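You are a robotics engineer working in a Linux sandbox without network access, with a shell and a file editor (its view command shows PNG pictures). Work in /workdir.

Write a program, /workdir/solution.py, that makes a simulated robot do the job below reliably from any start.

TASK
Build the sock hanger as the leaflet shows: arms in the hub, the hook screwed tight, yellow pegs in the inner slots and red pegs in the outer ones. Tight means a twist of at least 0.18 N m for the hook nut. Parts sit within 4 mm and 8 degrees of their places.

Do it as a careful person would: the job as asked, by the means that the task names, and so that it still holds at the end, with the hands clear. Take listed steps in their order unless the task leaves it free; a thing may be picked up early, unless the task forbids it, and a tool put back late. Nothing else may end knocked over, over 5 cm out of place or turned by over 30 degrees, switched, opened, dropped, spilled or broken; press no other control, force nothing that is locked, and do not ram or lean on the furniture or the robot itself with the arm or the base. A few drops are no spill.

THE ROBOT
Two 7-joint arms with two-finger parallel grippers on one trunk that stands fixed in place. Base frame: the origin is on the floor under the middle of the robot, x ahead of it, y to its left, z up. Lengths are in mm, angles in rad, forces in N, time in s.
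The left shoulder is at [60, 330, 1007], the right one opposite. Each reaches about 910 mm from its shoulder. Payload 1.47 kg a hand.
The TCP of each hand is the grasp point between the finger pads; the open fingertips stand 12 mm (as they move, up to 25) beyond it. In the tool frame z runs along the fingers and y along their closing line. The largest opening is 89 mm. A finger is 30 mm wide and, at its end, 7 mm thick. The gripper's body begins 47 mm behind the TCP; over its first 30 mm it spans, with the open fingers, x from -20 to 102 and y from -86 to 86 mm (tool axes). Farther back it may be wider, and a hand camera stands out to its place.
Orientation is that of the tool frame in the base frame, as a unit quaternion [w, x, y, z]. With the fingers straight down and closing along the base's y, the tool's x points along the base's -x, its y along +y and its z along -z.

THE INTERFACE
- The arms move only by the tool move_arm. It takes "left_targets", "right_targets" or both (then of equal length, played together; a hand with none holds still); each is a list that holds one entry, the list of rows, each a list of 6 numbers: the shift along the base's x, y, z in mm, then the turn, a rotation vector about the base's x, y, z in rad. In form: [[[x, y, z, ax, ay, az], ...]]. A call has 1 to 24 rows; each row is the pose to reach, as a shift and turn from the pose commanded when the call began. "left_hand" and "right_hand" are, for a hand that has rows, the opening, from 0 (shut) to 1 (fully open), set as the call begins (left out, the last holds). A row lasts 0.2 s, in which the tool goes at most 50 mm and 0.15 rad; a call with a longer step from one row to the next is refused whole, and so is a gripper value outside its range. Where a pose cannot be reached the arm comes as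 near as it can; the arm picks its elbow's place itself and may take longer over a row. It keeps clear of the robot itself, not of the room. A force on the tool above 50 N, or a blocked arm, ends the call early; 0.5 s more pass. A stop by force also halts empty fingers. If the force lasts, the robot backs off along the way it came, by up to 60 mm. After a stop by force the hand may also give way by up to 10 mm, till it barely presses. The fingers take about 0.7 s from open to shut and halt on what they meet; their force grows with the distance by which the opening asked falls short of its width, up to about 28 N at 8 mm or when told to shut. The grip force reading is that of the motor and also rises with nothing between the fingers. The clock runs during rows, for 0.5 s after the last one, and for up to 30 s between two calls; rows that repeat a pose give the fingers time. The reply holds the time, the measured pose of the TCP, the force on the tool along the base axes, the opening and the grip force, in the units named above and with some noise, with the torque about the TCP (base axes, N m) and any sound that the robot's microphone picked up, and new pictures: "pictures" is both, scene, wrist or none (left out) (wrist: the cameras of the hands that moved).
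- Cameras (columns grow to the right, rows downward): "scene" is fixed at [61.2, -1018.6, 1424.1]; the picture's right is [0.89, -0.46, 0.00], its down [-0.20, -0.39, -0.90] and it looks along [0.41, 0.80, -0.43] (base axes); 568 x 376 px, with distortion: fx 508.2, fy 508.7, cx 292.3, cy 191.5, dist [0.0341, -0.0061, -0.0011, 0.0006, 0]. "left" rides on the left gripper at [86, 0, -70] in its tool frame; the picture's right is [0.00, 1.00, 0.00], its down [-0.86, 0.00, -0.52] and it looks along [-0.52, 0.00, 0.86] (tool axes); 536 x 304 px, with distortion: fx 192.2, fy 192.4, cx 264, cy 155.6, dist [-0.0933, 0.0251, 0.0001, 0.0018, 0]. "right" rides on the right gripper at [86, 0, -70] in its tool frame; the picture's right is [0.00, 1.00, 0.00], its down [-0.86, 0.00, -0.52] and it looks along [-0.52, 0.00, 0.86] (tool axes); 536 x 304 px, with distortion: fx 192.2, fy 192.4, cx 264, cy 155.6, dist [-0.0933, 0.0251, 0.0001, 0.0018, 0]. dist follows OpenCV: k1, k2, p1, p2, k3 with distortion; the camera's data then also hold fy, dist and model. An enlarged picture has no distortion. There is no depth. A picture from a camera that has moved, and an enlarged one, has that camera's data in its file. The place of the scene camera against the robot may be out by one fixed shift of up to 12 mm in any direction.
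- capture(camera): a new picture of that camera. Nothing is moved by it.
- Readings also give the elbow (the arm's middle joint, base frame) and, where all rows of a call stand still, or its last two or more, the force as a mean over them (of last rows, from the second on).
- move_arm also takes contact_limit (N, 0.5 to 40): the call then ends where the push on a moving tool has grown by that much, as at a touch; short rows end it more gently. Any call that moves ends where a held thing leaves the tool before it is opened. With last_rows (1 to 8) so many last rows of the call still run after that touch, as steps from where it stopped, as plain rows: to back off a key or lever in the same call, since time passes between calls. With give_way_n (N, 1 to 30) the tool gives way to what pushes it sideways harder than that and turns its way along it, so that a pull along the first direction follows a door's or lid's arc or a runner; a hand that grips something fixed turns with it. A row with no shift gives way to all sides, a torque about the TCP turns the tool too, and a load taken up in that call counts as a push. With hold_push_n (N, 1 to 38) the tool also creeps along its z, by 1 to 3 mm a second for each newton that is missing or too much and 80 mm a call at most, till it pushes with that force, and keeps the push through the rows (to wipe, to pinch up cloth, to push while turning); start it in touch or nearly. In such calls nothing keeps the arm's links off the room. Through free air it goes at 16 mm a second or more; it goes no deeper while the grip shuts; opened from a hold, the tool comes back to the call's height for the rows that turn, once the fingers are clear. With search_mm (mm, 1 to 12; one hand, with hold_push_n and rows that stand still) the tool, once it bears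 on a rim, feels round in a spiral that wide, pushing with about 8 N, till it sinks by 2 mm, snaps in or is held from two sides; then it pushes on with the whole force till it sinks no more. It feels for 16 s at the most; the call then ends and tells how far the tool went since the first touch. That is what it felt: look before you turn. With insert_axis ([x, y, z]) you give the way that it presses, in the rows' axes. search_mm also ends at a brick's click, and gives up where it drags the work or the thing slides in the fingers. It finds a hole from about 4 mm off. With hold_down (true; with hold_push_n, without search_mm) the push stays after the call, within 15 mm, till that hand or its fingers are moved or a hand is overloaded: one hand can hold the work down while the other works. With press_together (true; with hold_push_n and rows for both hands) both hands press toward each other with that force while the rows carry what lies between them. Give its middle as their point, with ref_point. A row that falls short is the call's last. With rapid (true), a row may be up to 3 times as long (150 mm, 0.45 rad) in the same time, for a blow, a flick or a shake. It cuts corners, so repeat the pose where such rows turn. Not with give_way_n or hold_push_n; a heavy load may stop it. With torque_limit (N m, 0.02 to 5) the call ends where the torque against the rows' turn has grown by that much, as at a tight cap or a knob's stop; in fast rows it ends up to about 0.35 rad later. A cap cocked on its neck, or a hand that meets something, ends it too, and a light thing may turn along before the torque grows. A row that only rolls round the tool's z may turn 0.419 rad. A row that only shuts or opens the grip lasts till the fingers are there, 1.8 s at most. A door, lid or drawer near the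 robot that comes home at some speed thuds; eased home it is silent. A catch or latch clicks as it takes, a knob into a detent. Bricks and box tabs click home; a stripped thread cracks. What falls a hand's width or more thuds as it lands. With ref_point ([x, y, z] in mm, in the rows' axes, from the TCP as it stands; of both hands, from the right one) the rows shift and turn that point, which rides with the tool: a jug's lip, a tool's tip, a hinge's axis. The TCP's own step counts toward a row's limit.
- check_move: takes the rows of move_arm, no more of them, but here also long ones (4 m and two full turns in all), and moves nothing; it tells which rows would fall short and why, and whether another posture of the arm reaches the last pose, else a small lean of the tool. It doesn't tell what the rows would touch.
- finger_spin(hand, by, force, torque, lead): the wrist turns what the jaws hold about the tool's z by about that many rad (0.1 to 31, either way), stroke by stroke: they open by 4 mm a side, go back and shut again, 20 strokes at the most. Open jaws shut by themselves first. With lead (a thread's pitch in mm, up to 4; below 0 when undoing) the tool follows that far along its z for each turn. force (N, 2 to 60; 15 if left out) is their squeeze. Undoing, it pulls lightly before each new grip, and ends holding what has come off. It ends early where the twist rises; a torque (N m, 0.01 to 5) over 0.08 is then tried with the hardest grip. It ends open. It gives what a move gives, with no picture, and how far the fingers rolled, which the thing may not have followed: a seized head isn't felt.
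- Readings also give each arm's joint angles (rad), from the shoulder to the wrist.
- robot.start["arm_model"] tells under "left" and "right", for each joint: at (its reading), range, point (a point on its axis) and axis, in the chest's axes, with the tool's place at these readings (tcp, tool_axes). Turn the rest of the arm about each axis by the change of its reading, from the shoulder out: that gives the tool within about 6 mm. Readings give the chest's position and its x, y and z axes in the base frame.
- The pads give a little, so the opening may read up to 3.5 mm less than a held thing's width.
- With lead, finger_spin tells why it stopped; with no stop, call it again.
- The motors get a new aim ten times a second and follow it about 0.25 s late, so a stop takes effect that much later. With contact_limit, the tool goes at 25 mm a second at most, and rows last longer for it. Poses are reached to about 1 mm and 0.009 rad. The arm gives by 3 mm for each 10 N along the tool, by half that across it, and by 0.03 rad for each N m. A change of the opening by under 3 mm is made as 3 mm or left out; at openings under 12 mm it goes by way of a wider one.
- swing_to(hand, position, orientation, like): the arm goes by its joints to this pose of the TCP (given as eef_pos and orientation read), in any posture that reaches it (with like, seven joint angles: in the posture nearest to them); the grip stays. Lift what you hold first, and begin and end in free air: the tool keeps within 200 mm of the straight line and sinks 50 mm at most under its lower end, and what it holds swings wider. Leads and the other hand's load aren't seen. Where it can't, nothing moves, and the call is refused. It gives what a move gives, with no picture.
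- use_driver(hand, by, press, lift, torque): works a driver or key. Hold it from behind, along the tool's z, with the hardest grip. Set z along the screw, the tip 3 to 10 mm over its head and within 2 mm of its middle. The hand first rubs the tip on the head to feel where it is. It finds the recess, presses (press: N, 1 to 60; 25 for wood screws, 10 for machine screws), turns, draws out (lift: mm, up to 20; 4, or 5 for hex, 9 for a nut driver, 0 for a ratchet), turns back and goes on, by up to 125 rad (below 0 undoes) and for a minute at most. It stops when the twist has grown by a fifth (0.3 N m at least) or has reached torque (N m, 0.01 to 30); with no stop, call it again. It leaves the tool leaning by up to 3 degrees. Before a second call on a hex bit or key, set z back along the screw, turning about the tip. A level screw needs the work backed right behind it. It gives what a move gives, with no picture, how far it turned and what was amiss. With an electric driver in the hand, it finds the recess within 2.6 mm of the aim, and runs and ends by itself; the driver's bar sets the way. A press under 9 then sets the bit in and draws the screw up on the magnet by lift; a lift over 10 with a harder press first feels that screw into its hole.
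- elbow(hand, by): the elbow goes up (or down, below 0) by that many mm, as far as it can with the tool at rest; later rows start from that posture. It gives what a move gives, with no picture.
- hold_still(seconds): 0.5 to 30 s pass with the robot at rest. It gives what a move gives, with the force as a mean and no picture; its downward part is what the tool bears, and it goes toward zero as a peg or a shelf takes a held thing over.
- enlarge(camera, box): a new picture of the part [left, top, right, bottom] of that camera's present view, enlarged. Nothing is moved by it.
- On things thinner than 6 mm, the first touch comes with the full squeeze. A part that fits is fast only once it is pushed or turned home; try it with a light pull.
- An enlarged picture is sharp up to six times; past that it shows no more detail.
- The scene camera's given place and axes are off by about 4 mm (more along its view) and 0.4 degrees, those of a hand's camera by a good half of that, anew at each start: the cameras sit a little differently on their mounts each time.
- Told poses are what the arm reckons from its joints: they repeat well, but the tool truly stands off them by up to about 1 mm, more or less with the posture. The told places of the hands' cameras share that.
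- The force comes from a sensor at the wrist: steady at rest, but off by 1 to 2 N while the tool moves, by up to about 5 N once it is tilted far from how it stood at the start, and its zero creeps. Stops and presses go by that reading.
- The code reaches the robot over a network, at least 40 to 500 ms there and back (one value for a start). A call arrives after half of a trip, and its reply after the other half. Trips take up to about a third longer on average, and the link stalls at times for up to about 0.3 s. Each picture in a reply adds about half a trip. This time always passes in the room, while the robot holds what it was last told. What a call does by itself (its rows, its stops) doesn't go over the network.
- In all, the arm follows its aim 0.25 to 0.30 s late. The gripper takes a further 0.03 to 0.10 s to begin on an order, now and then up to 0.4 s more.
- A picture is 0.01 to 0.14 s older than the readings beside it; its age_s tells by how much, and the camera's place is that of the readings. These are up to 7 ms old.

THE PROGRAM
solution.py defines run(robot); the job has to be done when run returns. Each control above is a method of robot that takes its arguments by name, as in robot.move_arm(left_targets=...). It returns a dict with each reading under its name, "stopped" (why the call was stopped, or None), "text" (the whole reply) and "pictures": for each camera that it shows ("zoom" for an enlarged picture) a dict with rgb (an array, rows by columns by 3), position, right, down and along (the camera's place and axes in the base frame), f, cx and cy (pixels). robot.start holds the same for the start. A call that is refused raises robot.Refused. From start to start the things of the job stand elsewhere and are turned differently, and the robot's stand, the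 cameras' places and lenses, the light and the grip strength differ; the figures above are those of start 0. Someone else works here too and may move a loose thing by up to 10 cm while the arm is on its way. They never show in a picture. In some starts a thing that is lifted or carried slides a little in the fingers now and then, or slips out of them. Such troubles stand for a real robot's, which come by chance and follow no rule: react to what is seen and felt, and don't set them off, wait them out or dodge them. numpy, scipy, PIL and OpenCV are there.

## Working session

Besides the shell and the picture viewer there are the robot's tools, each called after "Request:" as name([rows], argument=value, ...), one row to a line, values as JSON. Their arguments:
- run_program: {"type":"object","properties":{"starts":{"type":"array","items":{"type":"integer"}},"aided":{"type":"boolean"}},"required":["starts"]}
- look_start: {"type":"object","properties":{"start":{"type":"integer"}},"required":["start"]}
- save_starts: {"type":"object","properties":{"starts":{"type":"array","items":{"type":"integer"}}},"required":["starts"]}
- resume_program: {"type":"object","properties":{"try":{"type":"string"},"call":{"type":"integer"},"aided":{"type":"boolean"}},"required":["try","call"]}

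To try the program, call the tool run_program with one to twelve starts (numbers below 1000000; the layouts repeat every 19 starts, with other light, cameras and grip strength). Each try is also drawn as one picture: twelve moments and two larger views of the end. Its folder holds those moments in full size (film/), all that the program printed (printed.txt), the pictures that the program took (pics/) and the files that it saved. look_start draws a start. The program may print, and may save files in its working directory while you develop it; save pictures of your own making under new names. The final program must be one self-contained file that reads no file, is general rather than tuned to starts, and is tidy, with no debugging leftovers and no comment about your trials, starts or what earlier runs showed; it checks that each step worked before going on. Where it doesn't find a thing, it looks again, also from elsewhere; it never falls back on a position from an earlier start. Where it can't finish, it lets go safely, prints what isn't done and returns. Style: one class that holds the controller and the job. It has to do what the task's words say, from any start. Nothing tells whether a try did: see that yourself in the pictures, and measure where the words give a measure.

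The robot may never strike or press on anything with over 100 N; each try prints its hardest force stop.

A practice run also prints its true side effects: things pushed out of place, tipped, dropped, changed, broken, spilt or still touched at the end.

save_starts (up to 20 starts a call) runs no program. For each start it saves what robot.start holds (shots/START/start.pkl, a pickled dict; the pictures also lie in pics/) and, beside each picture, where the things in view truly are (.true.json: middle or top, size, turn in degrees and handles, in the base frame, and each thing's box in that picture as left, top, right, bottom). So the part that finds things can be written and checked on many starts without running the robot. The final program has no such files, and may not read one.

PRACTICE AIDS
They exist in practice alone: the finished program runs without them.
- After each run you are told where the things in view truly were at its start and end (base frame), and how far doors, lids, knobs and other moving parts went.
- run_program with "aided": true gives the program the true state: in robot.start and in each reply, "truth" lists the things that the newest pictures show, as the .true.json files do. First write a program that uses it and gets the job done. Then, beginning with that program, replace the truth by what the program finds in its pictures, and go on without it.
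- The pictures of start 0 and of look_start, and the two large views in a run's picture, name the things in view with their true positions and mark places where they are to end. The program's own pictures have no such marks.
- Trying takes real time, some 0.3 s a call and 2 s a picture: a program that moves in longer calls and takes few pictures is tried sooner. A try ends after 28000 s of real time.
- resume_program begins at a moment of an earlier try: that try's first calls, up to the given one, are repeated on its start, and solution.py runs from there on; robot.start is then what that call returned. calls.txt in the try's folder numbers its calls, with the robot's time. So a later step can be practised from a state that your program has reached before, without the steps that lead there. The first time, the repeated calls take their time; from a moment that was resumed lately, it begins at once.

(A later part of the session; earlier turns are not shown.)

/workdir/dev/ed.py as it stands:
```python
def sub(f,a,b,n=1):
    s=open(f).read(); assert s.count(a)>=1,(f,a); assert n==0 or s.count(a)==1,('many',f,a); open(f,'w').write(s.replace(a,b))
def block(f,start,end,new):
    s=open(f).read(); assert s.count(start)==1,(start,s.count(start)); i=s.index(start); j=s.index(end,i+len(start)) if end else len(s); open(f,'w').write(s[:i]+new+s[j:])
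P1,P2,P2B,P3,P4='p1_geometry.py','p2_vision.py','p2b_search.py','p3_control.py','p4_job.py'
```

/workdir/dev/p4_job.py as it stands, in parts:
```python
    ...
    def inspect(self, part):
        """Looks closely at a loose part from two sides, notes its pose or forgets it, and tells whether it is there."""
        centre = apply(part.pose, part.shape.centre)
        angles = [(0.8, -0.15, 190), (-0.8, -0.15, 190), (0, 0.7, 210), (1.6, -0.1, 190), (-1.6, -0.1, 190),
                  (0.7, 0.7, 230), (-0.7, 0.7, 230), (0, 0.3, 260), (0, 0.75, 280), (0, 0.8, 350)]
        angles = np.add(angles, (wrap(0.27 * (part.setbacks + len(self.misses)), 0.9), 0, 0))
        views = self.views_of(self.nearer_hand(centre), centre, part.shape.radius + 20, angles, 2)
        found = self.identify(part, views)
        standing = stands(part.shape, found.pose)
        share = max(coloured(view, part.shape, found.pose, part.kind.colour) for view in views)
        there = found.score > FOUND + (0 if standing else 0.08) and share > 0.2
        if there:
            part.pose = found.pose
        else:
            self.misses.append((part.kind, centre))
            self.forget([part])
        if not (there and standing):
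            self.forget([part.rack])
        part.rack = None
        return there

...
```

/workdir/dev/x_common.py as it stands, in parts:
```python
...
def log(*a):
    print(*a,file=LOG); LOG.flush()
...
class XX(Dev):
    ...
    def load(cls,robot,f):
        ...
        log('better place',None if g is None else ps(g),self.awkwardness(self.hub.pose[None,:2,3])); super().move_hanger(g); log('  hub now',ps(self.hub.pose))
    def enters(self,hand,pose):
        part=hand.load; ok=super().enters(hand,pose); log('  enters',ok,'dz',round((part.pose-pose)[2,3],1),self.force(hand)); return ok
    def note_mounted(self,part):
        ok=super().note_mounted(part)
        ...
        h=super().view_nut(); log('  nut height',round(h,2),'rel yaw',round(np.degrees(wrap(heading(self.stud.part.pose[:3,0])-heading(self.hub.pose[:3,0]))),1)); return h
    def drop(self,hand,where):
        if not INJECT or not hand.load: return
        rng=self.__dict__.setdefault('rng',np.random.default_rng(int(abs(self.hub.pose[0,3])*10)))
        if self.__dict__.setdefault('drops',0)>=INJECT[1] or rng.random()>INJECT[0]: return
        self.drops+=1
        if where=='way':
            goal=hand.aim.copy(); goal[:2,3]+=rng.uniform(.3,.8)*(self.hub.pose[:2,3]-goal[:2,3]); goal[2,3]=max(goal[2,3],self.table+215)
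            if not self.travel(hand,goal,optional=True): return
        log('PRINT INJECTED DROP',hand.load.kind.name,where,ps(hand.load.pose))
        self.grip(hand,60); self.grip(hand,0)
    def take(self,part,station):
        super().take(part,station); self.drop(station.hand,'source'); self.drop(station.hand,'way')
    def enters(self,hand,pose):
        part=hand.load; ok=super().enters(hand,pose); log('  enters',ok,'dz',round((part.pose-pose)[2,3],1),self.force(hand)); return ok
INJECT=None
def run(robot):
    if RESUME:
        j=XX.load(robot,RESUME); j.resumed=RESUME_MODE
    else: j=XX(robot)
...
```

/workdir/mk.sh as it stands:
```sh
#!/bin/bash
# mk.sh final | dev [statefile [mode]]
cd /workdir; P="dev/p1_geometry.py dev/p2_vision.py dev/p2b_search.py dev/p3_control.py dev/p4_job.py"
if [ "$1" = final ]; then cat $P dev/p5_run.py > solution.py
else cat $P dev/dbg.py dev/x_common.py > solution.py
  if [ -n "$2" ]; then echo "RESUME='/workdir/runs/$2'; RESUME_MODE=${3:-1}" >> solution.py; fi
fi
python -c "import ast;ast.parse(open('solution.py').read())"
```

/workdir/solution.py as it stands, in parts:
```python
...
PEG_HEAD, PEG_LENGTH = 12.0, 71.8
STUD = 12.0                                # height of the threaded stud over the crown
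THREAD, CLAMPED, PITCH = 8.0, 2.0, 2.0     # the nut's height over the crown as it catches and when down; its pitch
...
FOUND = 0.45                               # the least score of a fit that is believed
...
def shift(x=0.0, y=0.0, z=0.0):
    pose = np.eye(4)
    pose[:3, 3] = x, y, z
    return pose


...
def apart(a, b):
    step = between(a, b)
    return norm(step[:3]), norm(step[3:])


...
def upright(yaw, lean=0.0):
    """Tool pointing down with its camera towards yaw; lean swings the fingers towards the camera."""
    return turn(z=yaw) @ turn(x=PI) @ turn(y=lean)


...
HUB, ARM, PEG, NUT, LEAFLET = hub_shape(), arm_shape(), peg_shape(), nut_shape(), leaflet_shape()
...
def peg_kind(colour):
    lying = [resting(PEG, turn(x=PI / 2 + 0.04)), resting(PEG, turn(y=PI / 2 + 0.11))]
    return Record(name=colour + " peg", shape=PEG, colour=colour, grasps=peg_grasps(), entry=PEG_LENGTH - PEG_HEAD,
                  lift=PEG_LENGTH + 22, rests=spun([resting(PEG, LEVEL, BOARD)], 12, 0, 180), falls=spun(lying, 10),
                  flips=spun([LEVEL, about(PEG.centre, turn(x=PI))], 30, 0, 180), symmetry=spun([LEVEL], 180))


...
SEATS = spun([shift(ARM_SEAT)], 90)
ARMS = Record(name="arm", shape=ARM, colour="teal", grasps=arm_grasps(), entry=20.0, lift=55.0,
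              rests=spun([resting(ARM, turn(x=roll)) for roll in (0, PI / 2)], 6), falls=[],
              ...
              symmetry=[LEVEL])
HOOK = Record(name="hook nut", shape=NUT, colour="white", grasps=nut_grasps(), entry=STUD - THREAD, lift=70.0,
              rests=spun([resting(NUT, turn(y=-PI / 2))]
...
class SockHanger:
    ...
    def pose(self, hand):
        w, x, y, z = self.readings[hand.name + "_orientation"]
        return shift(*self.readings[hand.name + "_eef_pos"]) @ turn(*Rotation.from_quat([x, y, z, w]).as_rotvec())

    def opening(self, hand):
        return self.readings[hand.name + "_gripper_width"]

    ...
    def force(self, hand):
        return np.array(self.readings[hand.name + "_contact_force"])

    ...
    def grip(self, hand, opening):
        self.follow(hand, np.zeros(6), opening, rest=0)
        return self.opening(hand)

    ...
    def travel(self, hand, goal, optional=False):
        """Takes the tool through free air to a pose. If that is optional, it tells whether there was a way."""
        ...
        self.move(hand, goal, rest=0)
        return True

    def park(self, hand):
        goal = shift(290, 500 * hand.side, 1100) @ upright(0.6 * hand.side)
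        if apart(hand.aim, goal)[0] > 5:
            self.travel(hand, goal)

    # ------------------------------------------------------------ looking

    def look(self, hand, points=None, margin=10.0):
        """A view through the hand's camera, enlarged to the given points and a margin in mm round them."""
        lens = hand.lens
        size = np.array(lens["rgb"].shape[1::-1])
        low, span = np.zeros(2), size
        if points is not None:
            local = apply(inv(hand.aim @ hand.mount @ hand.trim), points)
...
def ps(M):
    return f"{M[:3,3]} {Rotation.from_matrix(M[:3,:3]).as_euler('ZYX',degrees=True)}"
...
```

```bash
cd /workdir/dev && cat > /tmp/e6.py <<'EOF'
from ed import *
sub(P4, "there = found.score > FOUND + (0 if standing else 0.08) and share > 0.2", "there = found.score > (FOUND if standing else part.kind.sure) and share > 0.2")
sub(P2B, "lift=PEG_LENGTH + 22, rests=", "lift=PEG_LENGTH + 22, sure=0.53,\n                  rests=")
sub(P2B, "entry=20.0, lift=55.0,", "entry=20.0, lift=55.0, sure=0.6,")
sub(P2B, "entry=STUD - THREAD, lift=70.0,", "entry=STUD - THREAD, lift=70.0, sure=0.58,")
block(P3, "    def park(self, hand):", "    # ------------------------------------------------------------ looking", '''    def park(self, hand):
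        """Takes the hand out of the other's way; with a load it stays over the table if it can."""
        goal = shift(290, 500 * hand.side, 1100) @ upright(0.6 * hand.side)
        if hand.load and self.travel(hand, shift(min(self.hub.pose[0, 3], 560) - 290, 0, -50) @ goal, optional=True):
            return
        if apart(hand.aim, goal)[0] > 5:
            self.travel(hand, goal)

''')
block('x_common.py', "    def drop(self,hand,where):", "    def enters(self,hand,pose):\n        part=hand.load; ok=super().enters(hand,pose); log('  enters',ok,'dz',round((part.pose-pose)[2,3],1),self.force(hand)); return ok\nINJECT", '''    def drop(self,hand,where):
        if not INJECT or not hand.load or self.opening(hand)<2: return
        rng=self.__dict__.setdefault('rng',np.random.default_rng(INJECT[2]+int(abs(self.hub.pose[0,3])*10)))
        if self.__dict__.setdefault('drops',0)>=INJECT[1] or rng.random()>INJECT[0]*{'arm':1.5,'hook nut':3.5}.get(hand.load.kind.name,1): return
        self.drops+=1
        if where=='way':
            goal=hand.aim.copy(); goal[:2,3]+=rng.uniform(.3,1)*(self.hub.pose[:2,3]-goal[:2,3]); goal[2,3]=max(goal[2,3],self.table+(215 if hand.load.shape is PEG else 180))
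            if not self.travel(hand,goal,optional=True): return
        log('PRINT INJECTED DROP',hand.load.kind.name,where,ps(hand.load.pose))
        self.grip(hand,70); self.grip(hand,0)
    def take(self,part,station):
        super().take(part,station); self.drop(station.hand,'source'); self.drop(station.hand,'way')
    def lower(self,hand,pose,height,**k):
        if height==hand.load.kind.entry+14:
            self.drop(hand,'hover')
            if self.opening(hand)<2: return False
        return super().lower(hand,pose,height,**k)
''')
EOF
PYTHONPATH=. python /tmp/e6.py; cd ..; ./mk.sh dev; echo "INJECT=(0.08,5,1)" >> solution.py
```

```text
(no output)
```

Request:
run_program(starts=[47,49,33,35,36,38])

```text
start 47: the program ran to its end; ended at 2117 s after 1146 calls; force stops 0; side effects: none; picture: runs/024_start47/film.png
truly, at the start (base frame, mm): sock hanger hub middle [706.0, 0.0, 798.0], turned -79.0 degrees; hanger arm middle [732.0, 493.0, 755.0], turned -81.0 degrees; hanger peg middle [518.0, -281.0, 784.0], turned -93.0 degrees; hanger peg middle [524.0, -177.0, 784.0], turned -93.0 degrees; hanger arm middle [575.0, 410.0, 758.0], turned -89.0 degrees; hanger peg middle [590.0, -337.0, 784.0], turned -93.0 degrees; hanger peg middle [515.0, -333.0, 784.0], turned -93.0 degrees; hanger arm middle [734.0, 264.0, 747.0], turned 16.0 degrees; hanger peg middle [596.0, -233.0, 784.0], turned -93.0 degrees; hanger peg middle [593.0, -285.0, 784.0], turned -93.0 degrees; hanger arm middle [679.0, 383.0, 755.0], turned -15.0 degrees; hanger peg middle [521.0, -229.0, 784.0], turned -93.0 degrees; hanger peg middle [599.0, -181.0, 784.0], turned -93.0 degrees; hook nut middle [664.0, -166.0, 773.0], turned -116.0 degrees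; hanger peg board middle [609.0, -259.0, 758.0], turned -93.0 degrees
truly, at the end (base frame, mm): sock hanger hub middle [597.0, 109.0, 798.0], turned -81.0 degrees; hanger arm middle [608.0, 37.0, 835.0], turned -81.0 degrees; hanger peg middle [587.0, 180.0, 821.0], turned 97.0 degrees; hanger peg middle [711.0, 127.0, 821.0], turned 9.0 degrees; hanger arm middle [525.0, 98.0, 835.0], turned -171.0 degrees; hanger peg middle [527.0, 98.0, 821.0], turned -171.0 degrees; hanger peg middle [483.0, 92.0, 821.0], turned -171.0 degrees; hanger arm middle [669.0, 120.0, 835.0], turned 9.0 degrees; hanger peg middle [608.0, 38.0, 821.0], turned 97.0 degrees; hanger peg middle [615.0, -5.0, 821.0], turned -81.0 degrees; hanger arm middle [586.0, 181.0, 835.0], turned 99.0 degrees; hanger peg middle [668.0, 120.0, 821.0], turned 9.0 degrees; hanger peg middle [579.0, 224.0, 821.0], turned -81.0 degrees; hook nut middle [597.0, 109.0, 887.0], turned 4.0 degrees
The sock hanger is built.

start 49: the program ran to its end; ended at 3272 s after 1712 calls; force stops 0; side effects: none; picture: runs/024_start49/film.png
truly, at the start (base frame, mm): sock hanger hub middle [550.0, 109.0, 798.0], turned 149.0 degrees; hanger arm middle [350.0, 507.0, 753.0], turned 179.0 degrees; hanger peg middle [364.0, -177.0, 784.0], turned -90.0 degrees; hanger peg middle [365.0, -73.0, 784.0], turned -90.0 degrees; hanger arm middle [430.0, 367.0, 756.0], turned -99.0 degrees; hanger peg middle [439.0, -229.0, 784.0], turned -90.0 degrees; hanger peg middle [364.0, -229.0, 784.0], turned -90.0 degrees; hanger arm middle [490.0, 543.0, 755.0], turned -10.0 degrees; hanger peg middle [440.0, -125.0, 784.0], turned -90.0 degrees; hanger peg middle [439.0, -177.0, 784.0],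 turned -90.0 degrees; hanger arm middle [529.0, 376.0, 756.0], turned -169.0 degrees; hanger peg middle [365.0, -125.0, 784.0], turned -90.0 degrees; hanger peg middle [440.0, -73.0, 784.0], turned -90.0 degrees; hook nut middle [539.0, -94.0, 773.0], turned -76.0 degrees; hanger peg board middle [454.0, -152.0, 758.0], turned -90.0 degrees; red plug middle [674.0, -293.0, 754.0], turned -90.0 degrees
truly, at the end (base frame, mm): sock hanger hub middle [557.0, 109.0, 798.0], turned 125.0 degrees; hanger arm middle [599.0, 49.0, 833.0], turned -55.0 degrees; hanger peg middle [364.0, -177.0, 784.0], turned -90.0 degrees; hanger peg middle [365.0, -73.0, 784.0], turned -90.0 degrees; hanger arm middle [514.0, 168.0, 833.0], turned 125.0 degrees; hanger peg middle [439.0, -229.0, 784.0], turned -90.0 degrees; hanger peg middle [364.0, -229.0, 784.0], turned -90.0 degrees; hanger arm middle [497.0, 66.0, 833.0], turned -145.0 degrees; hanger peg middle [440.0, -125.0, 784.0], turned -90.0 degrees; hanger peg middle [439.0, -177.0, 784.0], turned -90.0 degrees; hanger arm middle [616.0, 151.0, 833.0], turned 35.0 degrees; hanger peg middle [365.0, -125.0, 784.0], turned -90.0 degrees; hanger peg middle [440.0, -73.0, 784.0], turned -90.0 degrees; hook nut middle [521.0, 1.0, 786.0], turned 102.0 degrees; hanger arm board middle [461.0, 447.0, 748.0], turned -89.0 degrees
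Not done: 1 x hook nut not mounted, 4 x yellow peg not mounted, 4 x red peg not mounted, hook nut not tight

start 33: the program ran to its end; ended at 1033 s after 551 calls; force stops 23, the hardest at 298 N; side effects: none; picture: runs/024_start33/film.png
truly, at the start (base frame, mm): sock hanger hub middle [491.0, 281.0, 798.0], turned -145.0 degrees; hanger arm middle [320.0, 508.0, 758.0], turned -93.0 degrees; hanger peg middle [327.0, -118.0, 784.0], turned -91.0 degrees; hanger peg middle [329.0, -14.0, 784.0], turned -91.0 degrees; hanger arm middle [411.0, 396.0, 755.0], turned 16.0 degrees; hanger peg middle [401.0, -171.0, 784.0], turned -91.0 degrees; hanger peg middle [326.0, -170.0, 784.0], turned -91.0 degrees; hanger arm middle [398.0, 488.0, 758.0], turned -111.0 degrees; hanger peg middle [403.0, -67.0, 784.0], turned -91.0 degrees; hanger peg middle [402.0, -119.0, 784.0], turned -91.0 degrees; hanger arm middle [519.0, 426.0, 755.0], turned 114.0 degrees; hanger peg middle [328.0, -66.0, 784.0], turned -91.0 degrees; hanger peg middle [404.0, -15.0, 784.0], turned -91.0 degrees; hook nut middle [507.0, -173.0, 773.0], turned 150.0 degrees; hanger peg board middle [417.0, -93.0, 758.0], turned -91.0 degrees; yellow plug middle [624.0, -117.0, 754.0], turned -90.0 degrees
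truly, at the end (base frame, mm): sock hanger hub middle [507.0, 185.0, 798.0], turned -107.0 degrees; hanger arm middle [487.0, 115.0, 833.0], turned -107.0 degrees; hanger peg middle [327.0, -118.0, 784.0], turned -91.0 degrees; hanger peg middle [329.0, -14.0, 784.0], turned -91.0 degrees; hanger arm middle [529.0, 255.0, 833.0], turned 73.0 degrees; hanger peg middle [401.0, -171.0, 784.0], turned -91.0 degrees; hanger peg middle [326.0, -170.0, 784.0], turned -91.0 degrees; hanger arm middle [437.0, 207.0, 833.0], turned 163.0 degrees; hanger peg middle [403.0, -67.0, 784.0], turned -91.0 degrees; hanger peg middle [402.0, -119.0, 784.0], turned -91.0 degrees; hanger arm middle [515.0, 285.0, 747.0], turned 116.0 degrees; hanger peg middle [328.0, -66.0, 784.0], turned -91.0 degrees; hanger peg middle [404.0, -15.0, 784.0], turned -91.0 degrees; hook nut middle [507.0, -173.0, 773.0], turned 150.0 degrees; hanger arm board middle [420.0, 505.0, 748.0], turned -93.0 degrees
Not done: 1 x arm not mounted, 1 x hook nut not mounted, 4 x yellow peg not mounted, 4 x red peg not mounted, hook nut not tight

start 35: the program ran to its end; ended at 2148 s after 1408 calls; force stops 0; side effects: sh arm2 on the floor; picture: runs/024_start35/film.png
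truly, at the start (base frame, mm): sock hanger hub middle [527.0, 149.0, 798.0], turned -70.0 degrees; hanger arm middle [332.0, 352.0, 749.0], turned 97.0 degrees; hanger peg middle [375.0, -198.0, 784.0], turned -97.0 degrees; hanger peg middle [387.0, -95.0, 784.0], turned -97.0 degrees; hanger arm middle [608.0, 367.0, 752.0], turned 6.0 degrees; hanger peg middle [443.0, -258.0, 784.0], turned -97.0 degrees; hanger peg middle [369.0, -250.0, 784.0], turned -97.0 degrees; hanger arm middle [369.0, 516.0, 754.0], turned -159.0 degrees; hanger peg middle [455.0, -155.0, 784.0], turned -97.0 degrees; hanger peg middle [449.0, -207.0, 784.0], turned -97.0 degrees; hanger arm middle [518.0, 386.0, 758.0], turned 93.0 degrees; hanger peg middle [381.0, -146.0, 784.0], turned -97.0 degrees; hanger peg middle [461.0, -103.0, 784.0], turned -97.0 degrees; hook nut middle [576.0, -89.0, 771.0], turned 97.0 degrees; hanger peg board middle [467.0, -182.0, 758.0], turned -97.0 degrees
truly, at the end (base frame, mm): sock hanger hub middle [529.0, 152.0, 798.0], turned -71.0 degrees; hanger arm middle [460.0, 128.0, 833.0], turned -161.0 degrees; hanger peg middle [375.0, -198.0, 784.0], turned -97.0 degrees; hanger peg middle [387.0, -95.0, 784.0], turned -97.0 degrees; hanger arm middle [598.0, 176.0, 833.0], turned 19.0 degrees; hanger peg middle [443.0, -258.0, 784.0], turned -97.0 degrees; hanger peg middle [369.0, -250.0, 784.0], turned -97.0 degrees; hanger arm middle [341.0, -576.0, 10.0], turned -100.0 degrees; hanger peg middle [455.0, -155.0, 784.0], turned -97.0 degrees; hanger peg middle [449.0, -207.0, 784.0], turned -97.0 degrees; hanger arm middle [504.0, 221.0, 833.0], turned 109.0 degrees; hanger peg middle [381.0, -146.0, 784.0], turned -97.0 degrees; hanger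 peg middle [461.0, -103.0, 784.0], turned -97.0 degrees; hook nut middle [576.0, -89.0, 771.0], turned 97.0 degrees; hanger arm board middle [469.0, 470.0, 748.0], turned -88.0 degrees
Not done: 1 x arm not mounted, 1 x hook nut not mounted, 4 x yellow peg not mounted, 4 x red peg not mounted, hook nut not tight

start 36: the program ran to its end; ended at 1711 s after 984 calls; force stops 0; side effects: none; picture: runs/024_start36/film.png
truly, at the start (base frame, mm): sock hanger hub middle [628.0, 262.0, 798.0], turned 28.0 degrees; hanger arm middle [653.0, 542.0, 758.0], turned -174.0 degrees; hanger peg middle [487.0, -30.0, 784.0], turned -89.0 degrees; hanger peg middle [486.0, 74.0, 784.0], turned -89.0 degrees; hanger arm middle [589.0, 490.0, 755.0], turned -9.0 degrees; hanger peg middle [562.0, -81.0, 784.0], turned -89.0 degrees; hanger peg middle [487.0, -82.0, 784.0], turned -89.0 degrees; hanger arm middle [565.0, 664.0, 755.0], turned 96.0 degrees; hanger peg middle [561.0, 23.0, 784.0], turned -89.0 degrees; hanger peg middle [562.0, -29.0, 784.0], turned -89.0 degrees; hanger arm middle [671.0, 632.0, 755.0], turned 125.0 degrees; hanger peg middle [486.0, 22.0, 784.0], turned -89.0 degrees; hanger peg middle [561.0, 75.0, 784.0], turned -89.0 degrees; hook nut middle [715.0, 42.0, 768.0], turned 33.0 degrees; hanger peg board middle [576.0, -3.0, 758.0], turned -89.0 degrees; yellow plug middle [774.0, -109.0, 754.0], turned -90.0 degrees
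truly, at the end (base frame, mm): sock hanger hub middle [624.0, 260.0, 798.0], turned -90.0 degrees; hanger arm middle [625.0, 333.0, 835.0], turned 90.0 degrees; hanger peg middle [695.0, 260.0, 821.0], turned 0.0 degrees; hanger peg middle [508.0, 261.0, 821.0], turned 0.0 degrees; hanger arm middle [624.0, 187.0, 835.0], turned -90.0 degrees; hanger peg middle [624.0, 189.0, 821.0], turned -90.0 degrees; hanger peg middle [625.0, 375.0, 821.0], turned -90.0 degrees; hanger arm middle [551.0, 261.0, 835.0], turned 180.0 degrees; hanger peg middle [624.0, 331.0, 821.0], turned 90.0 degrees; hanger peg middle [624.0, 144.0, 821.0], turned -92.0 degrees; hanger arm middle [697.0, 260.0, 835.0], turned 0.0 degrees; hanger peg middle [552.0, 261.0, 821.0], turned 0.0 degrees; hanger peg middle [739.0, 260.0, 821.0], turned 0.0 degrees; hook nut middle [624.0, 260.0, 887.0], turned -97.0 degrees
The sock hanger is built.

start 38: the program ran to its end; ended at 2337 s after 1277 calls; force stops 0; side effects: none; picture: runs/024_start38/film.png
truly, at the start (base frame, mm): sock hanger hub middle [621.0, 136.0, 798.0], turned -176.0 degrees; hanger arm middle [493.0, 258.0, 750.0], turned 173.0 degrees; hanger peg middle [465.0, -267.0, 784.0], turned -88.0 degrees; hanger peg middle [462.0, -163.0, 784.0], turned -88.0 degrees; hanger arm middle [630.0, 477.0, 755.0], turned -97.0 degrees; hanger peg middle [542.0, -316.0, 784.0], turned -88.0 degrees; hanger peg middle [467.0, -319.0, 784.0], turned -88.0 degrees; hanger arm middle [575.0, 388.0, 758.0], turned -86.0 degrees; hanger peg middle [538.0, -212.0, 784.0], turned -88.0 degrees; hanger peg middle [540.0, -264.0, 784.0], turned -88.0 degrees; hanger arm middle [735.0, 337.0, 754.0], turned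 97.0 degrees; hanger peg middle [464.0, -215.0, 784.0], turned -88.0 degrees; hanger peg middle [537.0, -160.0, 784.0], turned -88.0 degrees; hook nut middle [724.0, -219.0, 765.0], turned -89.0 degrees; hanger peg board middle [554.0, -238.0, 758.0], turned -88.0 degrees
truly, at the end (base frame, mm): sock hanger hub middle [474.0, 64.0, 798.0], turned -180.0 degrees; hanger arm middle [401.0, 64.0, 835.0], turned 180.0 degrees; hanger peg middle [474.0, 135.0, 821.0], turned 90.0 degrees; hanger peg middle [590.0, 64.0, 821.0], turned 0.0 degrees; hanger arm middle [474.0, -10.0, 835.0], turned -90.0 degrees; hanger peg middle [402.0, 64.0, 821.0], turned 180.0 degrees; hanger peg middle [474.0, -53.0, 821.0], turned -90.0 degrees; hanger arm middle [547.0, 64.0, 835.0], turned 0.0 degrees; hanger peg middle [546.0, 63.0, 821.0], turned 0.0 degrees; hanger peg middle [475.0, 179.0, 821.0], turned 90.0 degrees; hanger arm middle [475.0, 137.0, 835.0], turned 90.0 degrees; hanger peg middle [474.0, -8.0, 821.0], turned -90.0 degrees; hanger peg middle [358.0, 64.0, 821.0], turned -178.0 degrees; hook nut middle [474.0, 64.0, 887.0], turned -4.0 degrees
The sock hanger is built.
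```

```bash
cd /workdir; ls; ls runs | tail -8; wc -l dev/p*.py; cat sm.sh lg.sh mk.sh
```

```text
dev
lg.sh
mk.sh
pics
runs
shots
sm.sh
solution.py
start0
023_start47
023_start49
024_start33
024_start35
024_start36
024_start38
024_start47
024_start49
  329 dev/p1_geometry.py
  124 dev/p2_vision.py
  298 dev/p2b_search.py
  264 dev/p3_control.py
  777 dev/p4_job.py
    4 dev/p5_run.py
 1796 total
#!/bin/bash
# summary of the newest runs of the given starts
for s in "$@"; do echo "== $(/workdir/lg.sh $s | head -1) L$((s%19))"; /workdir/lg.sh $s 130 | grep 'PRINT\|TWIST\|enters False\|SOUND\|better place \[\|Traceback' | sed 's/PRINT //' | uniq -w 16 -c | cut -c5- | head -${N:-10}; done
#!/bin/bash
cd /workdir/runs; d=$(ls -d [0-9]*_start$1 | tail -1); echo $d; cut -c1-${2:-220} $d/log.txt
#!/bin/bash
# mk.sh final | dev [statefile [mode]]
cd /workdir; P="dev/p1_geometry.py dev/p2_vision.py dev/p2b_search.py dev/p3_control.py dev/p4_job.py"
if [ "$1" = final ]; then cat $P dev/p5_run.py > solution.py
else cat $P dev/dbg.py dev/x_common.py > solution.py
  if [ -n "$2" ]; then echo "RESUME='/workdir/runs/$2'; RESUME_MODE=${3:-1}" >> solution.py; fi
fi
python -c "import ast;ast.parse(open('solution.py').read())"
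```

```bash
cd /workdir; cat dev/p3_control.py
```

```text
class SockHanger:
    """The controller of both arms and the job that it does with them."""

    def __init__(self, robot):
        self.robot = robot
        self.readings = dict(robot.start)
        self.hands = {name: self.describe_hand(name) for name in HANDS}
        self.left, self.right = self.hands.values()
        self.table = TABLE_HEIGHT
        self.leaflet = Record(kind=None, shape=LEAFLET, pose=None)
        self.hub = Record(kind=HUBS, shape=HUB, pose=None)
        self.things = [self.leaflet, self.hub]
        self.sockets = [Record(kind=ARMS, holder=self.hub, place=seat, part=None) for seat in SEATS]
        self.stud = Record(kind=HOOK, holder=self.hub, place=shift(z=THREAD), part=None)
        self.sockets.append(self.stud)
        self.wide_views, self.misses = [], []
        self.scans, self.reviewed, self.tight = 0, 0, False

    # ------------------------------------------------------------ kinematics

    def describe_hand(self, name):
        start = self.robot.start
        model, picture = start["arm_model"][name], start["pictures"][name]
        chest = frame(start["chest position"], *start["chest axes"])
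        axes = unit(np.array(model["axis"]) @ chest[:3, :3].T)
        home = chest @ frame(model["tcp"], *model["tool_axes"])
        aim = frame(start[name + "_eef_pos"], *home[:3, :3].T)
        return Record(name=name, side=1 if name == "left" else -1, zero=np.array(model["at"]),
                      limits=np.array(model["range"]).T, points=apply(chest, model["point"]), axes=axes,
                      cross=np.array([np.cross(np.eye(3), axis) for axis in axes]), home=home, aim=aim,
                      mount=inv(aim) @ camera_pose(picture), trim=np.eye(4), calibrated=False, lens=picture, load=None)

    @staticmethod
    def forward(hand, postures):
        """Tool poses, joint points and joint axes for rows of joint angles."""
        angles = np.atleast_2d(postures) - hand.zero
        rotation, offset = np.tile(np.eye(3), (len(angles), 1, 1)), np.zeros((len(angles), 3))
        points, axes = [], []
        for point, axis, cross, angle in zip(hand.points, hand.axes, hand.cross, angles.T[:, :, None, None]):
            points.append(rotation @ point + offset)
            axes.append(rotation @ axis)
            rotation = rotation @ (np.eye(3) + np.sin(angle) * cross + (1 - np.cos(angle)) * cross @ cross)
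            offset = points[-1] - rotation @ point
        poses = np.tile(np.eye(4), (len(angles), 1, 1))
        poses[:, :3, :3], poses[:, :3, 3] = rotation, offset
        return poses @ hand.home, np.stack(points, 1), np.stack(axes, 1)

    def postures(self, hand, poses):
        """Elbow-up joint angles for tool poses, and the strain of each: infinite where out of reach."""
        poses = np.asarray(poses).reshape(-1, 4, 4)
        wrist = poses[:, :3, 3] - 240 * poses[:, :3, 2] - hand.points[0]
        q = np.tile([0, 0.2, 0, 1.7, 0, 1.3, 0], (len(poses), 1))
        q[:, 0] = heading(wrist.T) * hand.axes[0, 2]
        now = self.forward(hand, q)[0]
        twist = np.swapaxes(now[:, :3, :3], 1, 2) @ poses[:, :3, :3]
        spin = np.arctan2(twist[:, 1, 0] - twist[:, 0, 1], twist[:, 0, 0] + twist[:, 1, 1])
        q[:, 6] = spin * np.sign(hand.axes[6] @ hand.home[:3, 2])
        free, todo = [0, 1, 3, 4, 5, 6], np.arange(len(poses))
        for _ in range(30):
            now, points, axes = self.forward(hand, q[todo])
            turns = Rotation.from_matrix(poses[todo, :3, :3] @ np.swapaxes(now[:, :3, :3], 1, 2)).as_rotvec()
            error = np.c_[(poses[todo, :3, 3] - now[:, :3, 3]) / 300, turns]
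            slopes = np.concatenate([np.cross(axes, now[:, None, :3, 3] - points) / 300, axes], 2)[:, free]
            step = np.linalg.solve(slopes @ np.swapaxes(slopes, 1, 2) + 1e-3 * np.eye(6), slopes @ error[..., None])[..., 0]
            q[todo[:, None], free] += step / np.maximum(1, np.abs(step).max(1, keepdims=True) / 0.5)
            q[:, 3] = np.maximum(q[:, 3], 0.45)
            todo = todo[norm(error, axis=1) > 1e-3]
            if not len(todo):
                break
        q[:, [4, 6]] = wrap(q[:, [4, 6]])
        room = np.minimum(q - hand.limits[0], hand.limits[1] - q).min(1) - 0.07
        slack = np.minimum.reduce([room * 2, (q[:, 3] - 0.62), (q[:, 5] - 0.25)])
        strain = np.where(slack > 0, np.maximum(0, 1 - slack / 0.4) ** 2, np.inf)
        strain[todo] = np.inf
        return q, strain

    def joints(self, hand):
        return np.array(self.readings[hand.name + "_joint angles"])

    def pose(self, hand):
        w, x, y, z = self.readings[hand.name + "_orientation"]
        return shift(*self.readings[hand.name + "_eef_pos"]) @ turn(*Rotation.from_quat([x, y, z, w]).as_rotvec())

    def opening(self, hand):
        return self.readings[hand.name + "_gripper_width"]

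    # ------------------------------------------------------------ clearance

    def stance(self, hand, posture=None, opening=None):
        """A hand's tool pose, gripper shape and arm (as balls) in a posture, by default the present one."""
        poses, points, _ = self.forward(hand, self.joints(hand) if posture is None else posture)
        tool, (shoulder, elbow, wrist) = poses[0], points[0, [0, 3, 5]]
        balls = np.vstack([np.linspace(shoulder, elbow, 5), np.linspace(elbow, wrist, 7)[1:],
                           apply(tool, [(0, 0, -245), (0, 0, -205), (0, 0, -165)])])
        return Record(tool=tool, gripper=gripper_shape(round(self.opening(hand) if opening is None else opening)),
                      balls=balls, radii=np.array([70] * 5 + [70, 70, 65, 60, 60, 55, 52, 45, 42]))

    def obstacles(self, *ignored):
        return [(thing.pose, thing.shape) for thing in self.things
                if thing.pose is not None and not among(thing, ignored)]

    @staticmethod
    def mutual_gap(a, b):
        """The least distance between two stances, the grippers among themselves left aside."""
        balls = (norm(a.balls[:, None] - b.balls, axis=2) - a.radii[:, None] - b.radii).min()
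        return min(balls, gap(a.balls, [(b.tool, b.gripper)], a.radii), gap(b.balls, [(a.tool, a.gripper)], b.radii))

    def arm_gap(self, stance, obstacles):
        """How far the arm's links stay from the table and the obstacles."""
        over_table = stance.balls[:, 2] - stance.radii - self.table - 25
        return min(over_table.min(), gap(stance.balls, obstacles, stance.radii))

    def free_room(self, stance, obstacles, load=None):
        """How far the arm, its gripper and its load stay from the table and the obstacles."""
        points = apply(stance.tool, stance.gripper.skin)
        if load:
            points = np.vstack([points, apply(stance.tool @ load.grip, load.shape.skin)])
        return min(points[:, 2].min() - self.table - 22, gap(points, obstacles), self.arm_gap(stance, obstacles))

    def clearance(self, hand, posture, obstacles, other):
        """The free room round the arm in a posture, the other arm's stance included."""
        stance = self.stance(hand, posture)
        return min(self.free_room(stance, obstacles + [(other.tool, other.gripper)], hand.load),
                   self.mutual_gap(stance, other))

    # ------------------------------------------------------------ motion

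    def call(self, control, **arguments):
        reply = getattr(self.robot, control)(**arguments)
        self.readings.update(reply)
        for hand in self.hands.values():
            if hand.load:
                hand.load.pose = self.pose(hand) @ hand.load.grip
        return reply

    def follow(self, hand, way, opening=None, step=25.0, spin=0.12, rest=1, **options):
        """Shifts and turns the tool, at most step mm and spin rad a row. Tells whether it went unstopped."""
        if opening is not None:
            options[hand.name + "_hand"] = float(np.clip(opening / FULL_OPENING, 0, 1))
        count = int(max(norm(way[:3]) / step, norm(way[3:]) / spin)) + 1
        strides = np.array([np.divide(way, count)] * count + [np.zeros(6)] * rest)
        for first in range(0, len(strides), 24):
            rows = np.cumsum(strides[first:first + 24], axis=0)
            if self.call("move_arm", **{hand.name + "_targets": [rows.tolist()]}, **options)["stopped"]:
                hand.aim = self.pose(hand)
                return False
            hand.aim = advance(hand.aim, rows[-1])
        return True

    def move(self, hand, goal, **options):
        return self.follow(hand, between(hand.aim, goal), **options)

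    def force(self, hand):
        return np.array(self.readings[hand.name + "_contact_force"])

    def twist(self, hand):
        return self.readings[hand.name + "_wrist_torque"][2]

    def press(self, hand, push, zero):
        """Leans on what the hand holds, straight down with that force, and gives way to the sides."""
        for _ in range(12):
            excess = self.force(hand) - zero - push * Z
            if norm(excess) < 1 + push / 15:
                break
            self.follow(hand, np.r_[np.clip(excess * (0.35, 0.35, 0.5), -7, 7), 0, 0, 0], step=4)

    def grip(self, hand, opening):
        self.follow(hand, np.zeros(6), opening, rest=0)
        return self.opening(hand)

    def swing(self, hand, posture):
        goal = self.forward(hand, posture)[0][0]
        x, y, z, w = Rotation.from_matrix(goal[:3, :3]).as_quat().tolist()
        try:
            reply = self.call("swing_to", hand=hand.name, position=goal[:3, 3].tolist(), orientation=[w, x, y, z],
                              like=posture.tolist())
        except self.robot.Refused:
            path = self.forward(hand, np.linspace(self.joints(hand), posture, 9)[1:])[0]
            return all(self.move(hand, pose, rest=0) for pose in path)
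        hand.aim = self.pose(hand) if reply["stopped"] else goal
        return not reply["stopped"]

    def route(self, hand, goal):
        """Postures that lead to the goal posture, raised at the shoulder as far as the way needs it."""
        obstacles, other = self.obstacles(hand.load), self.stance(self.hands[OTHER[hand.name]])
        start = self.joints(hand)
        ends = [self.clearance(hand, q, obstacles, other) for q in (start, goal)]

        def free(a, b):
            path = np.linspace(a, b, int((np.abs(b - a) / [0.03, 0.03, 0.1, 0.04, 0.08, 0.08, 0.15]).max()) + 2)
            tips = self.forward(hand, path)[0][:, :3, 3]
            if tips[:, 2].min() < min(tips[0, 2], tips[-1, 2]) - 35:
                return False
            need = 16 if ends[0] > 20 < ends[1] else np.minimum(16, np.minimum(
                ends[0] - 2 + 0.1 * norm(tips - self.pose(hand)[:3, 3], axis=1),
                ends[1] - 2 + 0.1 * norm(tips - self.forward(hand, goal)[0][0, :3, 3], axis=1)))
            return all(self.clearance(hand, q, obstacles, other) > room
                       for q, room in zip(path, np.broadcast_to(need, len(path))))

        lifts = (0, 0.12, 0.25, 0.42, 0.65)
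        for first, last in sorted(product(lifts, repeat=2), key=lambda pair: max(pair) + 0.3 * sum(pair)):
            stops = [start] + [q - lift * np.eye(7)[1] for q, lift in ((start, first), (goal, last)) if lift] + [goal]
            if all(free(a, b) for a, b in zip(stops, stops[1:])):
                return stops
        return None

    def travel(self, hand, goal, optional=False):
        """Takes the tool through free air to a pose. If that is optional, it tells whether there was a way."""
        (posture,), (strain,) = self.postures(hand, goal)
        stops = self.route(hand, posture) if strain < np.inf else None
        if stops is None:
            if optional:
                return False
            raise Setback(f"the {hand.name} hand has no free way")
        for a, b in zip(stops, stops[1:]):
            pieces = int(np.abs(b - a)[:6].max() / 1.1) + 1
            for q in np.linspace(a, b, pieces + 1)[1:]:
                if not self.swing(hand, q):
                    raise Setback(f"the {hand.name} hand was stopped on its way: {self.readings['stopped']}")
        self.move(hand, goal, rest=0)
        return True

    def park(self, hand):
        """Takes the hand out of the other's way; with a load it stays over the table if it can."""
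        goal = shift(290, 500 * hand.side, 1100) @ upright(0.6 * hand.side)
        if hand.load and self.travel(hand, shift(min(self.hub.pose[0, 3], 560) - 290, 0, -50) @ goal, optional=True):
            return
        if apart(hand.aim, goal)[0] > 5:
            self.travel(hand, goal)

    # ------------------------------------------------------------ looking

    def look(self, hand, points=None, margin=10.0):
        """A view through the hand's camera, enlarged to the given points and a margin in mm round them."""
        lens = hand.lens
        size = np.array(lens["rgb"].shape[1::-1])
        low, span = np.zeros(2), size
        if points is not None:
            local = apply(inv(hand.aim @ hand.mount @ hand.trim), points)
            depth = np.maximum(local[:, 2:], 20)
            flat = np.clip(local[:, :2] / depth, -1.7, 1.7)
            square = (flat ** 2).sum(1, keepdims=True)
            flat *= 1 + lens["dist"][0] * square + lens["dist"][1] * square ** 2
            pixels = np.vstack([flat + s * margin / depth for s in (1, -1)]) * lens["f"] + (lens["cx"], lens["cy"])
            pixels = np.clip(pixels, 0, size)
            span = size * np.clip((np.ptp(pixels, axis=0) / size).max(), 1 / 6, 1)
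            low = np.clip((pixels.min(0) + pixels.max(0) - span) / 2, 0, size - span)
        area = [int(round(v)) for v in (*low, *(low + span))]
        picture = self.call("enlarge", camera=hand.name, box=area)["pictures"]["zoom"]
        told = camera_pose(picture)
        tool, other = told @ inv(hand.mount), self.hands[OTHER[hand.name]]
        blinds = [(tool, gripper_shape(round(self.opening(hand))).blinds),
                  (self.pose(other), gripper_shape(round(self.opening(other))))]
        view = make_view(picture["rgb"].astype(np.float32) / 255, picture["f"], (picture["cx"], picture["cy"]),
                         told @ hand.trim, blinds)
        view.hand, view.tool, view.told, view.grippers = hand, tool, told, blinds
        return view

    @staticmethod
    def viewpoint(hand, target, orientation, reach):
        """The tool pose that shows the target, reach mm away, in the part of the picture clear of the fingers."""
        return shift(*target) @ orientation @ shift(*-apply(hand.mount, reach * unit(np.array([0, -0.28, 1]))))
```

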